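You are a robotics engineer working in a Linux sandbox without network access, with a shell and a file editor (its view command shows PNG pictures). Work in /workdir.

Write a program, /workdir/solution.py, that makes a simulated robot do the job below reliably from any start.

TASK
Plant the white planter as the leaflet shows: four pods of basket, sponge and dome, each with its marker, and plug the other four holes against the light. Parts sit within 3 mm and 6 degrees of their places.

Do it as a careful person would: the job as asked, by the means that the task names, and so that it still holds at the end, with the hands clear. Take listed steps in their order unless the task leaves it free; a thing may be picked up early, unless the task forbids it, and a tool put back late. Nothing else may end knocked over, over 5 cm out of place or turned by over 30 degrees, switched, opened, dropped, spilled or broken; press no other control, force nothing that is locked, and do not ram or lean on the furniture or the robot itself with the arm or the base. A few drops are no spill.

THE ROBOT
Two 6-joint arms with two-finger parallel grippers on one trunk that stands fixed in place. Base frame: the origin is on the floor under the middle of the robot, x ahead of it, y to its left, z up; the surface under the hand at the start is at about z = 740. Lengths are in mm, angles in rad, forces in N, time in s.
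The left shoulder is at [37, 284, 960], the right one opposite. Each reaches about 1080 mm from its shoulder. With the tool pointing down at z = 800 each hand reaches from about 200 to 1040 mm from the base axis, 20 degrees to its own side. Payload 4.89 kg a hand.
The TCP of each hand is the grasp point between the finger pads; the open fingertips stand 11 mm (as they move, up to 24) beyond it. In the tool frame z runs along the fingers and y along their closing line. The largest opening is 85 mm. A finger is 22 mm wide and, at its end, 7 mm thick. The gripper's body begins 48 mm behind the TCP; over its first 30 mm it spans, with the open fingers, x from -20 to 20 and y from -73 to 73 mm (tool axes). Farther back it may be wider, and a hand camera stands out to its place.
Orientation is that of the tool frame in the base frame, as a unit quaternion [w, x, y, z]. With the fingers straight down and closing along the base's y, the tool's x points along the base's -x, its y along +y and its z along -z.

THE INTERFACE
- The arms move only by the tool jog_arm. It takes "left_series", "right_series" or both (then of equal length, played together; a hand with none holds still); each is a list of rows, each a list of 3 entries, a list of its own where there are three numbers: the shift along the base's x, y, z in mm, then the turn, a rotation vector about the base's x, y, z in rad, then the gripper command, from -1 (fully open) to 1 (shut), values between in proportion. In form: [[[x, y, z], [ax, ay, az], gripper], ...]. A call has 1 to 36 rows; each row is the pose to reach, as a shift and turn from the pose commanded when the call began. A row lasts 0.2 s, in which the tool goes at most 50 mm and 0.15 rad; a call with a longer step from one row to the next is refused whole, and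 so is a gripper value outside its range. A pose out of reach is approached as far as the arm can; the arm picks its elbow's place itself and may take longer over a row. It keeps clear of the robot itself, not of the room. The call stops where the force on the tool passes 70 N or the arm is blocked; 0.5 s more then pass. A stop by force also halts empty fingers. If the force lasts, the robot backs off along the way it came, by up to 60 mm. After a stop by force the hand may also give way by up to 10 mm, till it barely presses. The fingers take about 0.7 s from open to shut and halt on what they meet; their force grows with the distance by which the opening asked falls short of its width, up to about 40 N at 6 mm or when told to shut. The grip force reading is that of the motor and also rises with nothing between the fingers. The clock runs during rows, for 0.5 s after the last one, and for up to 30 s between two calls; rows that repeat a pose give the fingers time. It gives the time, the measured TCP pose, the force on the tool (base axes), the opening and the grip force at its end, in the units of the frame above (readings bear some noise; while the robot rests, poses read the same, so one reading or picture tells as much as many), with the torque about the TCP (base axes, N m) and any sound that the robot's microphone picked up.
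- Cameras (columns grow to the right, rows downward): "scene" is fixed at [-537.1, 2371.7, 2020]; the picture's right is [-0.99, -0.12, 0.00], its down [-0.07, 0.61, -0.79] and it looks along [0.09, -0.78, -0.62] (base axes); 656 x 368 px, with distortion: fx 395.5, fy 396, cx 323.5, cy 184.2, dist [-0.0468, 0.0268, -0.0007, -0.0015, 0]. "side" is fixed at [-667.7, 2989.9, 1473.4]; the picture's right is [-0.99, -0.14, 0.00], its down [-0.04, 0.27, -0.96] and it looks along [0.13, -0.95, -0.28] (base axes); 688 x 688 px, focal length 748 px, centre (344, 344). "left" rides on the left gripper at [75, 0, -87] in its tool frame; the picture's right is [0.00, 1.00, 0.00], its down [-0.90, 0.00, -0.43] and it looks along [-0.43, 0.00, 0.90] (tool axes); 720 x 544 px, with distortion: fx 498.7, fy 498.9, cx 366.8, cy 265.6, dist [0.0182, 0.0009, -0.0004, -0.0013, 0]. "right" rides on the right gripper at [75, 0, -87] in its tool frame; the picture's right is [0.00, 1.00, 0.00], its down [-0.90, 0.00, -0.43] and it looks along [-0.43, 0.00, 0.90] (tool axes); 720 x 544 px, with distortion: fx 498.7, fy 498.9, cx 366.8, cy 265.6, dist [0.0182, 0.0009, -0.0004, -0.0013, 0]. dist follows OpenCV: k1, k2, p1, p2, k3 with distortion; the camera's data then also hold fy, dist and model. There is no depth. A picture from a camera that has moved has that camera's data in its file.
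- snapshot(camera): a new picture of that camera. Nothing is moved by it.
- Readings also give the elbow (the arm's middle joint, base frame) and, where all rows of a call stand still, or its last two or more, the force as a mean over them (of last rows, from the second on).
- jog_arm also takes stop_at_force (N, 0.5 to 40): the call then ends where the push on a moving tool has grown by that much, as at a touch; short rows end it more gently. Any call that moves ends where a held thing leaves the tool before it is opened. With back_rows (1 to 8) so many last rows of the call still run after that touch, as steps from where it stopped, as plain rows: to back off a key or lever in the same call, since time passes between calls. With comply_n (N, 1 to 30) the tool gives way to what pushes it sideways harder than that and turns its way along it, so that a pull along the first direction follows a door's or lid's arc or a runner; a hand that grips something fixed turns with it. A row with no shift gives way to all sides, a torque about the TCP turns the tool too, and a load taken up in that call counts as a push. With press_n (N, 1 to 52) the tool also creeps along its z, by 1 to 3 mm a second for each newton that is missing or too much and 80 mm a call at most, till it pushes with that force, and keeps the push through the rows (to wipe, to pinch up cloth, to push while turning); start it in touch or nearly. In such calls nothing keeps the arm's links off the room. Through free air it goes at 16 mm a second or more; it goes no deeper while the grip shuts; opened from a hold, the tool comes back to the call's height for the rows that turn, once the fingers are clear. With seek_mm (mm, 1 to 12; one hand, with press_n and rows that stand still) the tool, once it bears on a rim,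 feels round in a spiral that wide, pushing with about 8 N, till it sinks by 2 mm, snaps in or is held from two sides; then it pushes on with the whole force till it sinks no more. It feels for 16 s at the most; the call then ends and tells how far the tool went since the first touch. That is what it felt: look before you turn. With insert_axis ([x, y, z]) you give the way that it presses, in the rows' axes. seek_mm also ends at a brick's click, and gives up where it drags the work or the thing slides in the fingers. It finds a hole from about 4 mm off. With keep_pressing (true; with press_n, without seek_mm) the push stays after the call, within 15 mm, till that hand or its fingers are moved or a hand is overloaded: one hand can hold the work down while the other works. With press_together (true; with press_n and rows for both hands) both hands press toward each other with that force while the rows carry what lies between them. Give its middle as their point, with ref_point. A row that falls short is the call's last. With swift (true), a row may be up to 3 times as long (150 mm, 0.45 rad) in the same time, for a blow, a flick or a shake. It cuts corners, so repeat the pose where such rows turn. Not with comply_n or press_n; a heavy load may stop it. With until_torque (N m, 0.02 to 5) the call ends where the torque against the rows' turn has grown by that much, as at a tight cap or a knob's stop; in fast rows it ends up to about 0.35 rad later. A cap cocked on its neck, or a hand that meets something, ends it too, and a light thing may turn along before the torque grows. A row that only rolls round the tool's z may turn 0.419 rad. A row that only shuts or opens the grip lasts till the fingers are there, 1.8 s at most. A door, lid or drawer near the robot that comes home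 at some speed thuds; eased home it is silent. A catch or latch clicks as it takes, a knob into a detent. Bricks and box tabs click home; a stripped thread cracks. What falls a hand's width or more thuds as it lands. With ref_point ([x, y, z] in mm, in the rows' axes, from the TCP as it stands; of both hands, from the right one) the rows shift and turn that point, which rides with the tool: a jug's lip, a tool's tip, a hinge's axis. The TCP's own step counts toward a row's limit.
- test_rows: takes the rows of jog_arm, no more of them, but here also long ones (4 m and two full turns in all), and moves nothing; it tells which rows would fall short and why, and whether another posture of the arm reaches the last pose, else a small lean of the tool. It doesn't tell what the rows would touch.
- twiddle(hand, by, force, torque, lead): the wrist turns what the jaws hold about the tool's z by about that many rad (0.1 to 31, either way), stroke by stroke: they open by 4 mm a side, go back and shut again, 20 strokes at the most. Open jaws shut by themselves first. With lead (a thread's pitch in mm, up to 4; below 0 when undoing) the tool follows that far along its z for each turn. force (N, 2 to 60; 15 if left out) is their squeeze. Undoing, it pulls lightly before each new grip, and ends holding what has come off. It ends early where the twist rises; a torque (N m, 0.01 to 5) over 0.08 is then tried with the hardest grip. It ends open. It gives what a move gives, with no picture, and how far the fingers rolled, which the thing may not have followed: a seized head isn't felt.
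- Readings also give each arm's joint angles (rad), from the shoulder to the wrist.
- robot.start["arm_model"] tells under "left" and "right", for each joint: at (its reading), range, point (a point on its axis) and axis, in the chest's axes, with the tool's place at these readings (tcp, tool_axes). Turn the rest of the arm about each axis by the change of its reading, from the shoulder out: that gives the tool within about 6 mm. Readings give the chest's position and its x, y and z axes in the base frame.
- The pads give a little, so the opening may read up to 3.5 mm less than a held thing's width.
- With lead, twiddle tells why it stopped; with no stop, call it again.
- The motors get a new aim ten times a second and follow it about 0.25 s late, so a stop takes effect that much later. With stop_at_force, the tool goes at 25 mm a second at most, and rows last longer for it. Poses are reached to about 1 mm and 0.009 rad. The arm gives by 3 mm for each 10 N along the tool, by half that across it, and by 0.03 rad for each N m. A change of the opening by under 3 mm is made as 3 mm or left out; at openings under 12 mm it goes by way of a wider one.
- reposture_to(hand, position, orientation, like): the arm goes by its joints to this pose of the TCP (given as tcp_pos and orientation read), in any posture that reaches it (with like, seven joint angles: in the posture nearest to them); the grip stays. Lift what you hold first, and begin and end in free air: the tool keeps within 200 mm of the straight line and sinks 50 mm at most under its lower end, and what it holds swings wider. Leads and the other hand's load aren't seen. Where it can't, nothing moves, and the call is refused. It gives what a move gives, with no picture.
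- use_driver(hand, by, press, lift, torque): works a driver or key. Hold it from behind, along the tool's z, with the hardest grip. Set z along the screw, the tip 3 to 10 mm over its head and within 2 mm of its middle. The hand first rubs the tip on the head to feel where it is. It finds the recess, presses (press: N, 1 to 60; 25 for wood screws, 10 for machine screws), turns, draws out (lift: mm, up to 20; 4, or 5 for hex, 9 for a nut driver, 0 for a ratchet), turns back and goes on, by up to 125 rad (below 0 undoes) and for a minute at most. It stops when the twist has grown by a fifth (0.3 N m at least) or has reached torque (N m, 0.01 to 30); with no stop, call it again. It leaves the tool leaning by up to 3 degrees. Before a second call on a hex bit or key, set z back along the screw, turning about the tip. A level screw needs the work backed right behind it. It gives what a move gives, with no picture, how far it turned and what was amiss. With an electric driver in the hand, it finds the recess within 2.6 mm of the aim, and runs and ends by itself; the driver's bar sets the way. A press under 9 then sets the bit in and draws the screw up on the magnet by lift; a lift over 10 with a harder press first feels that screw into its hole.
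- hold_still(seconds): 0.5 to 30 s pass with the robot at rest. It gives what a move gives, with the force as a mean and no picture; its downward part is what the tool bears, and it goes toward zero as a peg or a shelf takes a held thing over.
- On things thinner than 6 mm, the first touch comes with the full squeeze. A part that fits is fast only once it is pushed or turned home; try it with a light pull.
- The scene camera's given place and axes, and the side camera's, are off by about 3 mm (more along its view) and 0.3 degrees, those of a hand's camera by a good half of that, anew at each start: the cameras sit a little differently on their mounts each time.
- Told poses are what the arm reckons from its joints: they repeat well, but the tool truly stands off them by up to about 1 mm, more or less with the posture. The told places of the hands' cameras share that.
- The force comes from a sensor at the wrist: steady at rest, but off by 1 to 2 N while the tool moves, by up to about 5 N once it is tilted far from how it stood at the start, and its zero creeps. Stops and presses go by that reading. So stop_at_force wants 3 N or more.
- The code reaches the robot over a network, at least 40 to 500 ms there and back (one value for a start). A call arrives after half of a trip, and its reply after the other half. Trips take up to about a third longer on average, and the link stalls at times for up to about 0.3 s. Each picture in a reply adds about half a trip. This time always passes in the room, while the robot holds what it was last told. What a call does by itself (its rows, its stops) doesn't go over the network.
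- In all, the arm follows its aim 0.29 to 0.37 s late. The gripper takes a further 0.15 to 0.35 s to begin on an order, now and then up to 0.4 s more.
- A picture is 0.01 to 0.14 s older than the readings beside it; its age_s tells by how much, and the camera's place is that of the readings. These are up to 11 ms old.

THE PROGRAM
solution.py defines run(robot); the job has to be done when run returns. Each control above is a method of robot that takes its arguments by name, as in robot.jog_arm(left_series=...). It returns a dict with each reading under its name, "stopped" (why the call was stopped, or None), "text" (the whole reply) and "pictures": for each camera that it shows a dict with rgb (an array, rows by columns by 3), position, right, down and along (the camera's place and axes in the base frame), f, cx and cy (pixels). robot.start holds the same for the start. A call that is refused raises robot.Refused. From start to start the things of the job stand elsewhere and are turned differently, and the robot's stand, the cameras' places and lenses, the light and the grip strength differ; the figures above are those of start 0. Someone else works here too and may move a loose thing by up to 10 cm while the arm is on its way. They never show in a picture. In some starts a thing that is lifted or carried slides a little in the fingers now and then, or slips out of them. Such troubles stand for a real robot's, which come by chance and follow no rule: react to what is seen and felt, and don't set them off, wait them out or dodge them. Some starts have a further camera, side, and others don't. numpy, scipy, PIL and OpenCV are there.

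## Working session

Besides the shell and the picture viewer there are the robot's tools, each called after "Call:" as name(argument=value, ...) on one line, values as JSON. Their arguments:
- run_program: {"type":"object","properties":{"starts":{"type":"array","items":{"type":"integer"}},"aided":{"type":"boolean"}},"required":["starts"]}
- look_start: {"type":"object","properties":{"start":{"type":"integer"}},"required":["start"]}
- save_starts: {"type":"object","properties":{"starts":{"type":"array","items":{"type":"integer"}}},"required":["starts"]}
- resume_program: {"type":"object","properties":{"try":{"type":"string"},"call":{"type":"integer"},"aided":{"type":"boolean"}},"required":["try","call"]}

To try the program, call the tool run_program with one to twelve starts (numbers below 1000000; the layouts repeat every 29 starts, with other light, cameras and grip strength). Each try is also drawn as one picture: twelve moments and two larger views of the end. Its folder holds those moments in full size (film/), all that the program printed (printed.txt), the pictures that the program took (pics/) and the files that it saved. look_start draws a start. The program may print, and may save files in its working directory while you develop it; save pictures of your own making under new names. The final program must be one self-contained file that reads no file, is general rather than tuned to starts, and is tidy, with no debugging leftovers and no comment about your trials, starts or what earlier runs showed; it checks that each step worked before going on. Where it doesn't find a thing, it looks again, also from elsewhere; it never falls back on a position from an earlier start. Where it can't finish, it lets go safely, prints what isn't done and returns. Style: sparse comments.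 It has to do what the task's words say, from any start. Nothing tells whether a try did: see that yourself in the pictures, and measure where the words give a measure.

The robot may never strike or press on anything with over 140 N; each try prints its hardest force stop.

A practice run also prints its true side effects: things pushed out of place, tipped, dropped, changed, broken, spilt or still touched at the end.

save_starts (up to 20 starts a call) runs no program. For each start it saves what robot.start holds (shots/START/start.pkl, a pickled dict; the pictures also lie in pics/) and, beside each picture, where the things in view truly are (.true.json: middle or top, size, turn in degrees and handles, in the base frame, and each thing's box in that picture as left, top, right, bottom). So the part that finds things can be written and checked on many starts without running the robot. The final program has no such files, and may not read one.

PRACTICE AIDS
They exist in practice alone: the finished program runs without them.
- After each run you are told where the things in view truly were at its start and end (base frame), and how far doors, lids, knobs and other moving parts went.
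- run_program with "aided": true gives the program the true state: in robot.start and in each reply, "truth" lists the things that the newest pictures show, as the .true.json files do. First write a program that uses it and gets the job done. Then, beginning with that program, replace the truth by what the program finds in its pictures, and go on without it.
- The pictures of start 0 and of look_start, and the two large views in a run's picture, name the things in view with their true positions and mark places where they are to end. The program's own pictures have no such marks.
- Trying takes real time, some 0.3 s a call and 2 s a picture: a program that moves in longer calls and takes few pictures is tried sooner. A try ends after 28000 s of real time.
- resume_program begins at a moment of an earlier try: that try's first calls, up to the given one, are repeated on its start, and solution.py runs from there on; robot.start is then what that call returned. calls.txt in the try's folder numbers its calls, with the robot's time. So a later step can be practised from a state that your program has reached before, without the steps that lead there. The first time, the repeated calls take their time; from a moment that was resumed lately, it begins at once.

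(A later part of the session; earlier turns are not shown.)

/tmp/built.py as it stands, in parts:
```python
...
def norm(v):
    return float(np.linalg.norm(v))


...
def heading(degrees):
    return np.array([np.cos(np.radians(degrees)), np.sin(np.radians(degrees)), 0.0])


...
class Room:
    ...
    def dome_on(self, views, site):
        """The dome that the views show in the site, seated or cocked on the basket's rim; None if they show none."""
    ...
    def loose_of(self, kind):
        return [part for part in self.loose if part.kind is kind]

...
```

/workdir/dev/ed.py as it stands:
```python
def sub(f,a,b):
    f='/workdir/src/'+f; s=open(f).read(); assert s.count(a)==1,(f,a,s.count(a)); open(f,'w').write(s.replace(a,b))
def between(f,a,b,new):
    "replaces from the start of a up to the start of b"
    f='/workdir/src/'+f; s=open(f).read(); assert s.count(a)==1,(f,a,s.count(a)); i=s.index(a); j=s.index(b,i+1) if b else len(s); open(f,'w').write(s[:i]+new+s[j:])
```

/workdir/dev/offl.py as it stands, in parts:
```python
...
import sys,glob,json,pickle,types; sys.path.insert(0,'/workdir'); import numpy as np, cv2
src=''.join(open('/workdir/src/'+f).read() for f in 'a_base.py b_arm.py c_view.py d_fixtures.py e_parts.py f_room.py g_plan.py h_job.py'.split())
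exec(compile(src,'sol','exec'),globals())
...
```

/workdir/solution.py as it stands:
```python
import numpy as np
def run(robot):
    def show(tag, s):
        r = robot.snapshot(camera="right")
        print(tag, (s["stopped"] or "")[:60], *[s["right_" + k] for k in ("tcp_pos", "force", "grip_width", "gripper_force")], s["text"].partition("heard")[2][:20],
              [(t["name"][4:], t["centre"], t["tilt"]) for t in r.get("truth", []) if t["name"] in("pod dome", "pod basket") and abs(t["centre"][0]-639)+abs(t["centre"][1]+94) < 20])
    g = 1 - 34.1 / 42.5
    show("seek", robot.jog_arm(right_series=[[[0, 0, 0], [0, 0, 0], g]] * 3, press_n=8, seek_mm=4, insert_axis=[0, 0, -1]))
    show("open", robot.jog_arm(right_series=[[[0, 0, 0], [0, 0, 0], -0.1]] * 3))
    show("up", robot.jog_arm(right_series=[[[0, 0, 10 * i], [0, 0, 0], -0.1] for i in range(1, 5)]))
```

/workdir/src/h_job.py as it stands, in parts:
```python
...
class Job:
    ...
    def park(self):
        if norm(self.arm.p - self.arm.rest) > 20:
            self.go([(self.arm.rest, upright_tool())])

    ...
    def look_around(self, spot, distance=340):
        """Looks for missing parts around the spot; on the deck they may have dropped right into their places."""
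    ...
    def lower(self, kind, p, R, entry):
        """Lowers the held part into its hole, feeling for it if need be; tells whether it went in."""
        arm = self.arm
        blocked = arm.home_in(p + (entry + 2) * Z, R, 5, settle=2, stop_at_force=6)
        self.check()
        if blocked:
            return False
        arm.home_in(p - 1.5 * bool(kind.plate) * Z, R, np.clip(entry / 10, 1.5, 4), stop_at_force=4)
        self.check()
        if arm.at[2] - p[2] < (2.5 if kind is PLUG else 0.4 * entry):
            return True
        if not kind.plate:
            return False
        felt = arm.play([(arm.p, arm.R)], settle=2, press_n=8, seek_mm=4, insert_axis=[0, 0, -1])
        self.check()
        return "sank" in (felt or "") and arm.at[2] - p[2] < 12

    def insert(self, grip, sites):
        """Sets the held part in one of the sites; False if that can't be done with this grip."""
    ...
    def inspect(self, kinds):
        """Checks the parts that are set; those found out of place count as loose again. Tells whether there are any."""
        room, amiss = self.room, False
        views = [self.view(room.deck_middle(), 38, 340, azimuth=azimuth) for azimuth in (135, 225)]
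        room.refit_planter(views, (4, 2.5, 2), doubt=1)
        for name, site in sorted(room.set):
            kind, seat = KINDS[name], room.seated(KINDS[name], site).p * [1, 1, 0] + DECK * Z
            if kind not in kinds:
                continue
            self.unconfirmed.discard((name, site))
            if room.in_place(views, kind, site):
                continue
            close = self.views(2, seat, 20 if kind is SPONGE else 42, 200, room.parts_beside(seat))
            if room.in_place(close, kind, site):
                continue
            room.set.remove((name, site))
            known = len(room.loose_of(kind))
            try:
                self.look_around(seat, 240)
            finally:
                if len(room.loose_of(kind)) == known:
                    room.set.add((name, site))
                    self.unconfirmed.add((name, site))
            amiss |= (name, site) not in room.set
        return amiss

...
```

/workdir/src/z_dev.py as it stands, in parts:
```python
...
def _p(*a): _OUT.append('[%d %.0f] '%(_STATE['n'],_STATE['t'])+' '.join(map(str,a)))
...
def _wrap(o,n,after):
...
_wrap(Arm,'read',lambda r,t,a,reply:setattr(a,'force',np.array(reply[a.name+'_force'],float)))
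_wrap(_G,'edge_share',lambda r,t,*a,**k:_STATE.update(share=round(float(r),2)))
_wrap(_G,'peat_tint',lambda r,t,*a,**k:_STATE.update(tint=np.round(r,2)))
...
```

```bash
cd /workdir; for r in 041_start173:287:330 041_start166:283:325 042_start179:327:370; do IFS=: read d a b <<< "$r"; echo == $d; grep -n "release dome\|stopped" runs/$d/dev.txt | awk -F'[][ ]' -v a=$a '$2>a-85 && $2<a' | cut -c1-130; awk -F'[][ ]' -v a=$a -v b=$b '$2>a+3 && $2<b' runs/$d/dev.txt | cut -c1-150 | head -16; done
```

```text
== 041_start173
72:[220 520] release dome [565.8, -32.0, 843.8] t0 az-103 m0.00 F [0.4, -0.1, 0.3] w32.8
78:[242 573] release dome [640.1, -92.6, 844.6] t0 az-136 m0.00 F [0.5, 0.2, 0.0] w33.1
84:[260 617] release dome [543.8, 110.1, 844.4] t0 az-166 m0.00 F [0.2, 0.2, 0.3] w33.5
90:[281 668] release dome [617.4, 49.1, 844.3] t0 az42 m0.00 F [1.2, 0.8, 1.7] w33.1
[291 690] in_place dome 4 False 0.36 
[297 702] deck [-0.21  0.23  0.01] 642
[297 702]   rims dome [617.8, 49.4, 841.3] t156 az-151 m0.48 0.49 5s 
[297 702] look_around right [618.  49. 832.] 39s dome(617,49 t156 m0.48) plug(439,-275 t0 m0.07) plug(522,-317 t0 m0.09) plug(666,-317 t0 m0.12) plug(
[297 702] in_place dome 7 True 0.89 
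[303 734]   rims dome [618.2, 47.5, 847.6] t13 az-117 m0.33 0.72 1s 
[305 743]   rims dome [619.3, 49.6, 848.9] t7 az-101 m0.27 0.79 3s 
[308 757]   rims dome [617.5, 49.2, 847.5] t10 az-139 m0.18 0.83 2s 
[308 757] examine dome [617.5, 49.2, 847.5] t10 az-139 m0.18 
[308 757] plan c0.6 w32.4 open32 tool tilt 10 lean 0 twist 51 site 4 0.5s
[314 784] took ask33.1 w32.8 f1.9 [ 0.6 -0.  19. ]
[316 788] held [ 0. -0. -0.] rot0.0 
[318 791] deck [-0.38 -0.07 -0.07] 93
[320 796] release dome [617.4, 48.7, 844.6] t0 az33 m0.00 F [0.3, -0.4, 1.7] w32.8
[326 807] deck [-0.12 -0.12 -0.17] 416
[326 807] in_place dome 0 True 0.89 
== 041_start166
72:[219 489] release dome [750.8, -95.5, 844.3] t0 az-172 m0.00 F [0.9, 1.1, 0.5] w33.5
78:[237 526] release dome [686.6, -23.0, 844.0] t0 az6 m0.00 F [0.1, 0.9, 1.2] w33.5
84:[257 573] release dome [686.7, 120.5, 844.2] t0 az136 m0.00 F [0.0, 0.6, 0.8] w33.5
90:[277 619] release dome [750.7, 48.3, 844.0] t0 az-15 m0.00 F [0.4, 1.1, 2.4] w33.2
[287 639] in_place dome 3 False 0.34 
[293 651] deck [ 0.06 -0.06 -0.  ] 586
[293 651]   rims dome [750.8, 48.5, 840.5] t163 az-100 m0.46 0.51 3s 
[293 651] look_around right [750.  49. 832.] 25s dome(750,48 t162 m0.46) plug(736,-325 t0 m0.09) plug(837,-323 t0 m0.10) plug(672,-316 t0 m0.08) plug(
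[293 651] in_place dome 4 True 0.85 
[293 651] in_place dome 7 True 0.99 
[299 683]   rims dome [750.9, 49.1, 847.2] t12 az-141 m0.25 0.79 3s 
[301 692]   rims dome [751.8, 49.6, 847.2] t11 az-140 m0.20 0.83 3s 
[301 692] examine dome [751.8, 49.6, 847.2] t11 az-140 m0.20 
[301 692] plan c0.6 w32.4 open32 tool tilt 11 lean 0 twist 46 site 3 0.7s
[308 715] took ask33.6 w33.5 f1.6 [ 0.3 -0.  18.8]
[310 719] held [-0.  0. -0.] rot0.0 
[312 722] deck [ 0.57  0.71 -0.03] 80
[314 726] release dome [751.0, 49.2, 844.1] t1 az83 m0.00 F [0.1, 0.0, 0.6] w33.5
[320 737] deck [-0.4  -0.24  0.14] 398
[320 737] in_place dome 0 True 0.9 
== 042_start179
83:[274 627] release dome [622.6, 22.6, 843.8] t0 az12 m0.00 F [-0.1, -0.4, 0.4] w33.2
89:[298 682] release dome [668.6, -61.8, 844.2] t0 az81 m0.00 F [-0.2, 0.1, 0.9] w33.2
95:[321 735] release dome [758.7, -25.4, 844.8] t0 az113 m0.00 F [-0.6, -0.5, 3.8] w32.8
[331 755] in_place dome 7 False 0.3 
[337 767] deck [ 0.24  0.33 -0.05] 472
[337 767]   rims dome [757.9, -25.3, 839.4] t165 az159 m0.51 3s 
[337 767] look_around right [758. -26. 832.] 42s dome(757,-25 t165 m0.51) plug(535,-311 t0 m0.08) plug(694,-317 t0 m0.11) plug(766,-317 t0 m0.11) plug
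[341 793]   rims dome [760.0, -24.8, 848.2] t6 az161 m0.38 3s 
[343 802]   rims dome [759.8, -25.7, 848.6] t5 az-176 m0.29 2s 
[346 816]   rims dome [757.7, -24.9, 847.7] t12 az171 m0.22 2s 
[346 816] examine dome [757.7, -24.9, 847.7] t12 az171 m0.22 
[346 816] plan c0.6 w32.4 open32 tool tilt 12 lean 0 twist -31 site 7 0.2s
[352 841] took ask33.4 w32.8 f1.5 [-0.3 -0.  18.5]
[354 844] held [-0. -0. -0.] rot0.0 
[356 848] deck [0.09 0.09 0.01] 93
[358 852] release dome [758.6, -25.8, 844.4] t0 az-177 m0.00 F [0.4, 0.4, 0.9] w32.8
[364 864] deck [-0.19 -0.36  0.07] 456
[364 864] in_place dome 0 True 0.94 
[364 864] in_place dome 3 True 0.87 
```

```bash
cd /workdir; python - <<'EOF'
import sys; sys.path.insert(0,'dev')
from ed import *
sub('h_job.py','''        if arm.at[2] - p[2] < (2.5 if kind is PLUG else 0.4 * entry):
            return True
        if not kind.plate:
            return False
''','''        if arm.at[2] - p[2] < (2.5 if kind is PLUG else 1.3 if kind is DOME else 0.4 * entry):
            return True
        if kind in (BASKET, SPONGE):
            return False
''')
sub('h_job.py','''            known = len(room.loose_of(kind))
            try:
                self.look_around(seat, 240)
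''','''            known, cocked = len(room.loose_of(kind)), kind is DOME and room.dome_on(close, site)
            try:
                if cocked:
                    room.loose.append(cocked)
                else:
                    self.look_around(seat, 240)
''')
EOF
cat dev/x.sh; cat build.sh; cat > dev/e_cock.py <<'EOF'
_lower=Job.lower; _n=[0]; _seen=set()
def _l(j,kind,p,R,entry):
    key=tuple((p[:2]/30).round())
    if kind is DOME and not any(norm(p[:2]-q)<20 for q in map(np.array,_seen)):
        _seen.add(tuple(p[:2])); rng=np.random.default_rng(int(abs(p[0]*p[1])))
        off=heading(rng.uniform(0,360))*rng.uniform(2.2,4); p=p+off; _p('OFFSET',off.round(1))
    r=_lower(j,kind,p,R,entry)
    if kind is DOME: _p('lowered',r,'%.1f'%(j.arm.at[2]-p[2]),j.arm.force.round(1),j.arm.opening)
    return r
Job.lower=_l
_step=Job.step
def _s(j,kinds,checked):
    if kinds==[PLUG]: j.park(); raise _Abort
    _step(j,kinds,checked)
Job.step=_s
EOF
dev/x.sh dev/e_cock.py; tail -5 solution.py
```

```text
#!/bin/bash
# x.sh exp.py : solution.py = src (with dev hooks) + experiment
cd /workdir; ./build.sh >/dev/null; echo >> solution.py; cat $1 >> solution.py; python -m py_compile solution.py
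#!/bin/bash
# build.sh [final]
cd /workdir
python - "$1" <<'PY'
import glob,sys
fs=sorted(glob.glob('src/[a-y]_*.py'))+([] if sys.argv[1]=='final' else ['src/z_dev.py'])
open('solution.py','w').write('\n\n\n'.join(open(f).read().strip('\n') for f in fs)+'\n')
PY
python -m py_compile solution.py && wc -l solution.py
_step=Job.step
def _s(j,kinds,checked):
    if kinds==[PLUG]: j.park(); raise _Abort
    _step(j,kinds,checked)
Job.step=_s
```

Call:
run_program(starts=[440,441,442,443,444,445], aided=true)

```text
start 440: the program ran to its end; ended at 997 s after 435 calls; force stops 0; side effects: none; picture: runs/065_start440/film.png
truly, at the start (base frame, mm): white planter middle [656.0, -24.0, 787.0], turned -19.0 degrees; pod basket middle [514.0, 182.0, 755.0], turned -32.0 degrees; sown peat sponge middle [588.0, 380.0, 750.0], turned -179.0 degrees; pod dome middle [528.0, -192.0, 760.0], turned -36.0 degrees; hole plug middle [536.0, -311.0, 759.0], turned 66.0 degrees; basil marker middle [551.0, -384.0, 794.0], turned -90.0 degrees; pod basket middle [623.0, 245.0, 773.0], turned -91.0 degrees; sown peat sponge middle [625.0, 320.0, 768.0], turned -91.0 degrees; pod dome middle [614.0, -212.0, 765.0], turned -156.0 degrees; hole plug middle [623.0, -317.0, 759.0], turned -65.0 degrees; dill marker middle [623.0, -384.0, 794.0], turned -90.0 degrees; pod basket middle [695.0, 244.0, 773.0], turned -91.0 degrees; sown peat sponge middle [729.0, 378.0, 750.0], turned -3.0 degrees; pod dome middle [702.0, -189.0, 759.0], turned -13.0 degrees; hole plug middle [695.0, -317.0, 759.0], turned -40.0 degrees; thyme marker middle [695.0, -384.0, 794.0], turned -90.0 degrees
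truly, at the end (base frame, mm): white planter middle [656.0, -24.0, 787.0], turned -19.0 degrees; pod basket middle [757.0, -26.0, 810.0], turned -72.0 degrees; sown peat sponge middle [669.0, -61.0, 807.0], turned 91.0 degrees; pod dome middle [757.0, -26.0, 844.0], turned -108.0 degrees; hole plug middle [536.0, -311.0, 759.0], turned 66.0 degrees; basil marker middle [551.0, -384.0, 794.0], turned -90.0 degrees; pod basket middle [532.0, -13.0, 810.0], turned -163.0 degrees; sown peat sponge middle [532.0, -13.0, 807.0], turned -135.0 degrees; pod dome middle [533.0, -12.0, 844.0], turned -127.0 degrees; hole plug middle [623.0, -317.0, 759.0], turned -65.0 degrees; dill marker middle [623.0, -384.0, 794.0], turned -90.0 degrees; pod basket middle [622.0, 23.0, 810.0], turned -104.0 degrees; sown peat sponge middle [757.0, -25.0, 807.0], turned 130.0 degrees; pod dome middle [668.0, -60.0, 844.0], turned 3.0 degrees; hole plug middle [695.0, -317.0, 759.0], turned -40.0 degrees; thyme marker middle [695.0, -384.0, 794.0], turned -90.0 degrees
57 Trying again: the basket slipped out of the fingers
215 Trying again: the sponge slipped out of the fingers
276 Trying again: the dome is no longer where it was
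ABORT

start 441: the program ran to its end; ended at 697 s after 296 calls; force stops 0; side effects: none; picture: runs/065_start441/film.png
truly, at the start (base frame, mm): white planter middle [525.0, 19.0, 787.0], turned -104.0 degrees; pod basket middle [451.0, 251.0, 773.0], turned -90.0 degrees; sown peat sponge middle [451.0, 326.0, 768.0], turned -90.0 degrees; pod dome middle [452.0, -230.0, 765.0], turned -95.0 degrees; hole plug middle [415.0, -293.0, 759.0], turned -28.0 degrees; pod basket middle [523.0, 251.0, 773.0], turned -90.0 degrees; sown peat sponge middle [490.0, 390.0, 750.0], turned -173.0 degrees; pod dome middle [524.0, -236.0, 765.0], turned -95.0 degrees; hole plug middle [518.0, -309.0, 759.0], turned -70.0 degrees; dill marker middle [513.0, -375.0, 794.0], turned -95.0 degrees; pod basket middle [595.0, 251.0, 773.0], turned -90.0 degrees; sown peat sponge middle [589.0, 382.0, 750.0], turned 1.0 degrees; pod dome middle [618.0, -183.0, 756.0], turned 95.0 degrees; hole plug middle [590.0, -315.0, 759.0], turned -45.0 degrees; thyme marker middle [584.0, -381.0, 794.0], turned -95.0 degrees; pod basket middle [667.0, 251.0, 773.0], turned -90.0 degrees
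truly, at the end (base frame, mm): white planter middle [527.0, 22.0, 787.0], turned -104.0 degrees; pod basket middle [524.0, 146.0, 810.0], turned -104.0 degrees; sown peat sponge middle [524.0, 147.0, 807.0], turned -105.0 degrees; pod dome middle [489.0, 5.0, 844.0], turned -72.0 degrees; hole plug middle [415.0, -293.0, 759.0], turned -28.0 degrees; basil marker middle [441.0, -370.0, 794.0], turned -95.0 degrees; pod basket middle [489.0, 5.0, 810.0], turned -140.0 degrees; sown peat sponge middle [571.0, 59.0, 807.0], turned 113.0 degrees; hole plug middle [518.0, -309.0, 759.0], turned -70.0 degrees; dill marker middle [513.0, -375.0, 794.0], turned -95.0 degrees; pod basket middle [571.0, 60.0, 810.0], turned -140.0 degrees; sown peat sponge middle [533.0, -80.0, 807.0], turned -128.0 degrees; pod dome middle [572.0, 59.0, 844.0], turned 31.0 degrees; hole plug middle [590.0, -315.0, 759.0], turned -45.0 degrees; thyme marker middle [584.0, -381.0, 794.0], turned -95.0 degrees; pod basket middle [533.0, -80.0, 810.0], turned -118.0 degrees
ABORT

start 442: the program ran to its end; ended at 793 s after 342 calls; force stops 0; side effects: none; picture: runs/065_start442/film.png
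truly, at the start (base frame, mm): white planter middle [554.0, -25.0, 787.0], turned -82.0 degrees; pod basket middle [451.0, 201.0, 773.0], turned -90.0 degrees; sown peat sponge middle [421.0, 344.0, 750.0], turned -8.0 degrees; pod dome middle [465.0, -226.0, 756.0], turned 1.0 degrees; hole plug middle [417.0, -382.0, 759.0], turned -63.0 degrees; pod basket middle [523.0, 201.0, 773.0], turned -90.0 degrees; sown peat sponge middle [527.0, 332.0, 750.0], turned -176.0 degrees; pod dome middle [512.0, -298.0, 765.0], turned -90.0 degrees; hole plug middle [512.0, -371.0, 759.0], turned -65.0 degrees; dill marker middle [513.0, -438.0, 794.0], turned -90.0 degrees; pod basket middle [595.0, 201.0, 773.0], turned -90.0 degrees; sown peat sponge middle [606.0, 332.0, 750.0], turned 169.0 degrees; pod dome middle [596.0, -229.0, 756.0], turned -170.0 degrees; hole plug middle [573.0, -383.0, 759.0], turned -174.0 degrees; thyme marker middle [585.0, -438.0, 794.0], turned -90.0 degrees; pod basket middle [667.0, 201.0, 773.0], turned -90.0 degrees
truly, at the end (base frame, mm): white planter middle [554.0, -25.0, 787.0], turned -82.0 degrees; pod basket middle [505.0, 88.0, 810.0], turned -113.0 degrees; sown peat sponge middle [599.0, -115.0, 807.0], turned 170.0 degrees; pod dome middle [526.0, -54.0, 844.0], turned 23.0 degrees; hole plug middle [417.0, -382.0, 759.0], turned -63.0 degrees; basil marker middle [441.0, -438.0, 794.0], turned -90.0 degrees; pod basket middle [580.0, 27.0, 810.0], turned -114.0 degrees; sown peat sponge middle [580.0, 28.0, 807.0], turned 103.0 degrees; pod dome middle [598.0, -115.0, 844.0], turned -63.0 degrees; hole plug middle [512.0, -371.0, 759.0], turned -65.0 degrees; dill marker middle [513.0, -438.0, 794.0], turned -90.0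 degrees; pod basket middle [526.0, -54.0, 810.0], turned -150.0 degrees; sown peat sponge middle [526.0, -54.0, 807.0], turned 42.0 degrees; pod dome middle [505.0, 88.0, 844.0], turned 153.0 degrees; hole plug middle [573.0, -383.0, 759.0], turned -174.0 degrees; thyme marker middle [585.0, -438.0, 794.0], turned -90.0 degrees
ABORT

start 443: the program ran to its end; ended at 1115 s after 423 calls; force stops 0; side effects: none; picture: runs/065_start443/film.png
truly, at the start (base frame, mm): white planter middle [520.0, 2.0, 787.0], turned -90.0 degrees; pod basket middle [367.0, 230.0, 773.0], turned -47.0 degrees; sown peat sponge middle [437.0, 382.0, 750.0], turned 23.0 degrees; pod dome middle [372.0, -165.0, 756.0], turned 140.0 degrees; hole plug middle [377.0, -303.0, 759.0], turned 33.0 degrees; pod basket middle [473.0, 251.0, 773.0], turned -90.0 degrees; sown peat sponge middle [473.0, 326.0, 768.0], turned -90.0 degrees; pod dome middle [472.0, -263.0, 765.0], turned -87.0 degrees; hole plug middle [476.0, -336.0, 759.0], turned -62.0 degrees; dill marker middle [480.0, -403.0, 794.0], turned -87.0 degrees; pod basket middle [586.0, 188.0, 755.0], turned 171.0 degrees; sown peat sponge middle [545.0, 326.0, 768.0], turned -90.0 degrees; pod dome middle [553.0, -181.0, 757.0], turned -161.0 degrees; hole plug middle [548.0, -332.0, 759.0], turned -37.0 degrees; thyme marker middle [552.0, -399.0, 794.0], turned -87.0 degrees; pod basket middle [642.0, 131.0, 764.0], turned 42.0 degrees
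truly, at the end (base frame, mm): white planter middle [520.0, 2.0, 787.0], turned -90.0 degrees; pod basket middle [490.0, 121.0, 810.0], turned -58.0 degrees; sown peat sponge middle [551.0, -96.0, 807.0], turned -71.0 degrees; pod dome middle [489.0, -24.0, 844.0], turned 159.0 degrees; hole plug middle [377.0, -303.0, 759.0], turned 33.0 degrees; basil marker middle [408.0, -407.0, 794.0], turned -87.0 degrees; pod basket middle [489.0, -24.0, 810.0], turned -123.0 degrees; sown peat sponge middle [490.0, 122.0, 807.0], turned -104.0 degrees; pod dome middle [551.0, -96.0, 844.0], turned -69.0 degrees; hole plug middle [476.0, -336.0, 759.0], turned -62.0 degrees; dill marker middle [480.0, -403.0, 794.0], turned -87.0 degrees; pod basket middle [551.0, -96.0, 810.0], turned -154.0 degrees; sown peat sponge middle [489.0, -24.0, 807.0], turned -123.0 degrees; pod dome middle [491.0, 122.0, 844.0], turned 44.0 degrees; hole plug middle [548.0, -332.0, 759.0], turned -37.0 degrees; thyme marker middle [552.0, -399.0, 794.0], turned -87.0 degrees
84 Trying again: the basket is no longer where it was
ABORT

start 444: the program ran to its end; ended at 891 s after 397 calls; force stops 0; side effects: pl dome broken; picture: runs/065_start444/film.png
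truly, at the start (base frame, mm): white planter middle [539.0, -52.0, 787.0], turned -8.0 degrees; pod basket middle [368.0, 167.0, 752.0], turned -76.0 degrees; sown peat sponge middle [411.0, 247.0, 768.0], turned -179.0 degrees; hole plug middle [417.0, -368.0, 759.0], turned 154.0 degrees; pod basket middle [510.0, 137.0, 755.0], turned -95.0 degrees; sown peat sponge middle [512.0, 306.0, 768.0], turned 160.0 degrees; pod dome middle [520.0, -242.0, 760.0], turned -129.0 degrees; hole plug middle [523.0, -367.0, 759.0], turned -65.0 degrees; dill marker middle [523.0, -434.0, 794.0], turned -90.0 degrees; pod basket middle [595.0, 201.0, 773.0], turned -90.0 degrees; sown peat sponge middle [595.0, 276.0, 768.0], turned -90.0 degrees; pod dome middle [604.0, -241.0, 760.0], turned -150.0 degrees; hole plug middle [595.0, -367.0, 759.0], turned -40.0 degrees; thyme marker middle [595.0, -434.0, 794.0], turned -90.0 degrees; pod basket middle [670.0, 92.0, 764.0], turned 70.0 degrees; sown peat sponge middle [667.0, 276.0, 768.0], turned -90.0 degrees
truly, at the end (base frame, mm): white planter middle [539.0, -52.0, 787.0], turned -9.0 degrees; pod basket middle [641.0, -36.0, 810.0], turned 131.0 degrees; sown peat sponge middle [417.0, -67.0, 807.0], turned 150.0 degrees; pod dome middle [417.0, -65.0, 844.0], turned -170.0 degrees; hole plug middle [417.0, -368.0, 759.0], turned 154.0 degrees; basil marker middle [451.0, -434.0, 794.0], turned -90.0 degrees; pod basket middle [559.0, -89.0, 810.0], turned -40.0 degrees; sown peat sponge middle [498.0, -14.0, 807.0], turned 119.0 degrees; pod dome middle [498.0, -16.0, 844.0], turned -171.0 degrees; hole plug middle [523.0, -367.0, 759.0], turned -65.0 degrees; dill marker middle [523.0, -434.0, 794.0], turned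 -90.0 degrees; pod basket middle [417.0, -66.0, 810.0], turned -117.0 degrees; sown peat sponge middle [559.0, -88.0, 807.0], turned -128.0 degrees; pod dome middle [641.0, -37.0, 844.0], turned 161.0 degrees; hole plug middle [595.0, -367.0, 759.0], turned -40.0 degrees; thyme marker middle [595.0, -434.0, 794.0], turned -90.0 degrees
277 Trying again: the arm stopped: stopped in row 3 (right hand): the held thing left the tool; the commanded pose is now the me
ABORT

start 445: the program ran to its end; ended at 747 s after 319 calls; force stops 0; side effects: none; picture: runs/065_start445/film.png
truly, at the start (base frame, mm): white planter middle [505.0, -60.0, 787.0], turned -38.0 degrees; pod basket middle [401.0, 201.0, 773.0], turned -90.0 degrees; sown peat sponge middle [339.0, 265.0, 750.0], turned -107.0 degrees; pod dome middle [387.0, -280.0, 765.0], turned -171.0 degrees; hole plug middle [356.0, -342.0, 759.0], turned 96.0 degrees; pod basket middle [473.0, 201.0, 773.0], turned -90.0 degrees; sown peat sponge middle [473.0, 276.0, 768.0], turned -90.0 degrees; pod dome middle [456.0, -301.0, 765.0], turned -88.0 degrees; hole plug middle [458.0, -374.0, 759.0], turned -63.0 degrees; dill marker middle [460.0, -441.0, 794.0], turned -88.0 degrees; pod basket middle [545.0, 201.0, 773.0], turned -90.0 degrees; sown peat sponge middle [545.0, 276.0, 768.0], turned -90.0 degrees; pod dome middle [528.0, -299.0, 765.0], turned -88.0 degrees; hole plug middle [530.0, -372.0, 759.0], turned -38.0 degrees; thyme marker middle [532.0, -439.0, 794.0], turned -88.0 degrees; pod basket middle [617.0, 201.0, 773.0], turned -90.0 degrees
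truly, at the end (base frame, mm): white planter middle [505.0, -60.0, 787.0], turned -38.0 degrees; pod basket middle [393.0, -10.0, 810.0], turned -130.0 degrees; sown peat sponge middle [600.0, -94.0, 807.0], turned -19.0 degrees; pod dome middle [393.0, -10.0, 844.0], turned -138.0 degrees; hole plug middle [356.0, -342.0, 759.0], turned 96.0 degrees; basil marker middle [388.0, -443.0, 794.0], turned -88.0 degrees; pod basket middle [487.0, -6.0, 810.0], turned -128.0 degrees; sown peat sponge middle [393.0, -9.0, 807.0], turned -129.0 degrees; pod dome middle [504.0, -100.0, 844.0], turned -71.0 degrees; hole plug middle [458.0, -374.0, 759.0], turned -63.0 degrees; dill marker middle [460.0, -441.0, 794.0], turned -88.0 degrees; pod basket middle [504.0, -100.0, 810.0], turned -122.0 degrees; sown peat sponge middle [487.0, -6.0, 807.0], turned -129.0 degrees; pod dome middle [487.0, -6.0, 844.0], turned -51.0 degrees; hole plug middle [530.0, -372.0, 759.0], turned -38.0 degrees; thyme marker middle [532.0, -439.0, 794.0], turned -88.0 degrees
ABORT
```

```bash
cd /workdir; for d in runs/065_*; do echo == $d; awk '/OFFSET/{f=1} f' $d/dev.txt | grep "OFFSET\|lowered\|stopped\|heard\|in_place dome . False\|>>" | sed 's/stopped in row//; s/(right hand)//; s/the force on the tool changed by.*/FORCE/' | cut -c1-90 | tr '\n' ';' | sed 's/  */ /g' | cut -c1-1300; echo; done
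```

```text
== runs/065_start440
[263 585] OFFSET [0.6 2.2 0. ];[265 589] lowered True 0.5 [ 0.1 -1.5 0.4] 33.3;[276 614] >> Trying again: the dome is no longer where it was;[296 658] OFFSET [-2.5 1.7 0. ];[298 662] stopped: 7 : FORCE;[299 669] stopped: 3 : it sank and bears again, or is held fro;[299 669] lowered True -3.7 [ 0.1 -1.7 0.7] 36.0;[322 717] OFFSET [ 1.4 -1.8 0. ];[324 721] lowered True -0.0 [-0.9 -0.2 2.6] 33.3;[345 765] OFFSET [-1.8 -2. 0. ];[347 769] lowered True 1.1 [-1.2 0.2 4.3] 33.6;[353 782] in_place dome 3 False 0.8 ;[357 790] in_place dome 3 False 0.81 ;[357 790] in_place dome 4 False 0.74 | true d[1.3, -2.1, -4.0] t13 y-78;[361 798] in_place dome 4 False 0.67 | true d[1.3, -2.1, -4.0] t13 y-78;[361 798] in_place dome 7 False 0.79 | true d[0.5, 0.3, -4.0] t12 y-106;[365 807] in_place dome 7 False 0.76 | true d[0.5, 0.3, -4.0] t12 y-106;[383 854] stopped: 8 (left hand): FORCE;[384 860] stopped: 3 (left hand): it sank and bears again, or is held from;[384 860] lowered True -8.0 [ 0.2 -0.7 1.8] 33.3;[409 939] stopped: 3 : it sank and bears again, or is held fro;[409 939] lowered True -8.3 [ 0.2 -0.7 1.3] 33.6;[428 980] lowered True 0.1 [ 0. -0.1 1.4] 32.8;

== runs/065_start441
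[224 527] OFFSET [ 2. -3.4 0. ];[226 531] stopped: 7 : FORCE;[227 536] stopped: 3 : it sank and bears again, or is held fro;[227 536] lowered True -3.9 [-0.1 0.3 1. ] 33.5;[243 571] OFFSET [-0.7 -2.3 0. ];[245 576] stopped: 8 : FORCE;[246 578] stopped: 3 : it sank and bears again, or is held fro;[246 578] lowered True -4.4 [-0.1 0.2 2.1] 33.5;[262 613] OFFSET [ 2.1 -2.1 0. ];[264 618] lowered True -0.1 [-0.3 0.6 1.2] 32.8;[282 660] OFFSET [-3.5 -0.7 0. ];[284 664] stopped: 6 : FORCE;[285 670] stopped: 3 : it sank and bears again, or is held fro;[285 670] lowered True -4.2 [ 0.5 -0.4 1.8] 33.5;[291 683] in_place dome 0 False 0.33 | true d[1.1, -1.8, 0.0] t0 y-135;

== runs/065_start442
[228 532] OFFSET [ 2.1 -2.4 0. ];[230 537] stopped: 7 : FORCE;[231 542] stopped: 3 : it sank and bears again, or is held fro;[231 542] lowered True -3.6 [ 0.1 -1.5 2.1] 33.7;[249 580] OFFSET [3.9 0.8 0. ];[251 584] stopped: 6 : FORCE;[252 592] stopped: 3 : it sank and bears again, or is held fro;[252 592] lowered True -4.6 [ 0.3 -0.4 1.4] 34.0;[272 635] OFFSET [-0.5 -3.6 0. ];[274 640] stopped: 8 : FORCE;[275 645] stopped: 3 : it sank and bears again, or is held fro;[275 645] lowered True -4.8 [-0.1 -0.8 1.3] 34.0;[293 684] OFFSET [2.5 1.7 0. ];[295 688] lowered True 1.2 [-0.6 -0.4 3.3] 33.7;[301 700] in_place dome 3 False 0.69 | true d[-1.4, -1.3, -4.0] t13 y-67;[305 708] in_place dome 3 False 0.63 | true d[-1.4, -1.3, -4.0] t13 y-67;[335 776] lowered True 0.4 [0.4 0.1 0.8] 32.8;

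== runs/065_start443
[301 787] OFFSET [-1.6 -2.4 0. ];[303 792] stopped: 8 : FORCE;[304 801] stopped: 3 : it sank and bears again, or is held fro;[304 801] lowered True -5.7 [-0.4 0.3 0.9] 33.1;[320 841] OFFSET [ 3.7 -1.3 0. ];[322 847] stopped: 8 : FORCE;[323 854] stopped: 3 : it sank and bears again, or is held fro;[323 854] lowered True -4.9 [-0.3 0.3 -0.3] 33.5;[368 960] OFFSET [-2.7 2.3 0. ];[370 966] stopped: 7 : FORCE;[371 972] stopped: 3 : it sank and bears again, or is held fro;[371 972] lowered True -5.4 [0.7 0.4 0.3] 33.5;[408 1071] OFFSET [-0.2 2.6 0. ];[410 1076] stopped: 7 : FORCE;[411 1083] stopped: 3 : it sank and bears again, or is held fro;[411 1083] lowered True -5.9 [0.3 0. 0.4] 33.1;[417 1097] in_place dome 0 False 0.67 | true d[-2.8, -1.4, 0.0] t0 y44;

== runs/065_start444
[273 605] OFFSET [-2.8 -1.2 0. ];[275 609] stopped: 8 : FORCE;[276 627] lowered False -4.8 [-3.5 2. 5.7] 34.4;[277 628] stopped: 3 : the held thing left the tool; the comma;[277 628] >> Trying again: the arm stopped: 3 : the held thing left the tool; the command;[303 688] lowered True -0.0 [-0.4 -0.1 0.2] 32.9;[333 743] OFFSET [-0.3 -2.4 0. ];[335 747] lowered True 0.7 [-0.2 0.2 0.6] 33.2;[355 788] OFFSET [-0.3 3.7 0. ];[357 792] stopped: 6 : FORCE;[358 802] stopped: 3 : it sank and bears again, or is held fro;[358 802] lowered True -4.9 [0.1 1.3 0.9] 34.4;[359 804] heard: crack;[387 861] OFFSET [ 3.1 -0.3 0. ];[390 874] stopped: 3 : it sank and bears again, or is held fro;[390 874] lowered True -4.6 [-0.6 -0.3 1.6] 35.3;

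== runs/065_start445
[238 559] OFFSET [3. 2.3 0. ];[240 564] stopped: 8 : FORCE;[240 564] lowered True 0.9 [-0.4 -0.1 0.3] 33.7;[257 603] OFFSET [-1.3 3.7 0. ];[259 608] stopped: 8 : FORCE;[260 615] stopped: 3 : it sank and bears again, or is held fro;[260 615] lowered True -4.4 [-1.2 -0.1 1.4] 34.0;[288 671] OFFSET [-3.3 2.2 0. ];[290 675] stopped: 8 : FORCE;[291 682] stopped: 3 : it sank and bears again, or is held fro;[291 682] lowered True -4.7 [-0.2 0.4 1.4] 34.0;[309 720] OFFSET [-1.1 -2.7 0. ];[312 730] stopped: 3 : it sank and bears again, or is held fro;[312 730] lowered True -5.0 [-0.4 0.1 1.5] 34.0;
```

```bash
cd /workdir; python - <<'EOF'
import sys; sys.path.insert(0,'dev')
from ed import *
sub('h_job.py','''(2.5 if kind is PLUG else 1.3 if kind is DOME else 0.4 * entry):
            return True
        if kind in (BASKET, SPONGE):
''','''(2.5 if kind is PLUG else 0.4 * entry):
            return True
        if not kind.plate:
''')
sub('z_dev.py',"""_wrap(_G,'edge_share',lambda r,t,*a,**k:_STATE.update(share=round(float(r),2)))""","""_SH=[]
_wrap(_G,'edge_share',lambda r,t,*a,**k:(_STATE.update(share=round(float(r),2)),_SH.append(round(float(r),2))))
_wrap(Room,'dome_on',lambda r,t,*a,**k:_STATE.update(share=(_SH[-13],max(_SH[-12:]))))""")
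EOF
awk -F'[][ ]' '$2>=365 && $2<=430' runs/065_start440/dev.txt | grep -v "rims\|deck" | cut -c1-170; dev/x.sh dev/e_cock.py
```

```text
[365 807] in_place dome 7 False 0.76  | true d[0.5, 0.3, -4.0] t12 y-106
[372 827] examine dome [622.5, 24.0, 847.7] t10 az-12 m0.25 
[372 827] plan c0.5 w32.4 open32 tool tilt 10 lean 0 twist 11 site 3 0.3s
[377 844] took ask33.4 w33.3 f1.2 [ 0.3 -0.  18.6]
[379 846] held [-0.1  0.4  3.5] rot0.2 
[383 854]    stopped: stopped in row 8 (left hand): the force on the tool changed by as much
[384 860]    stopped: stopped in row 3 (left hand): it sank and bears again, or is held from
[384 860] lowered True -8.0 [ 0.2 -0.7  1.8] 33.3
[384 860] release dome [620.3, 24.8, 836.0] t0 az22 m0.00 F [0.2, -0.7, 1.8] w33.3
[396 895] examine dome [668.9, -60.1, 846.7] t13 az116 m0.32  | true d[0.9, -0.1, -1.3] t12 y-78
[396 895] plan c1.0 w32.4 open32 tool tilt 13 lean 0 twist -88 site 4 0.2s
[402 920] took ask33.4 w33.3 f1.5 [ 0.4  0.  18.9]
[404 924] held [0.1 0.3 3.5] rot0.2 | true-prior(tool) [-0.2, 0.4, 3.0] t13/0
[409 939]    stopped: stopped in row 3 (right hand): it sank and bears again, or is held fro
[409 939] lowered True -8.3 [ 0.2 -0.7  1.3] 33.6
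[409 939] release dome [667.5, -59.4, 835.7] t0 az48 m0.00 F [0.2, -0.7, 1.3] w33.6
[417 955] examine dome [758.0, -25.6, 847.4] t11 az41 m0.22  | true d[0.0, 0.4, -0.6] t12 y-106
[417 955] plan c0.6 w32.4 open32 tool tilt 11 lean 0 twist 4 site 7 0.1s
[422 970] took ask33.4 w32.8 f1.0 [-0.3  0.  18.6]
[424 973] held [0. 0. 0.] rot0.0 | true-prior(tool) [0.6, 0.7, 0.1] t1/0
[428 980] lowered True 0.1 [ 0.  -0.1  1.4] 32.8
[428 980] release dome [757.2, -25.8, 844.1] t0 az-15 m0.00 F [0.0, -0.1, 1.4] w32.8
```

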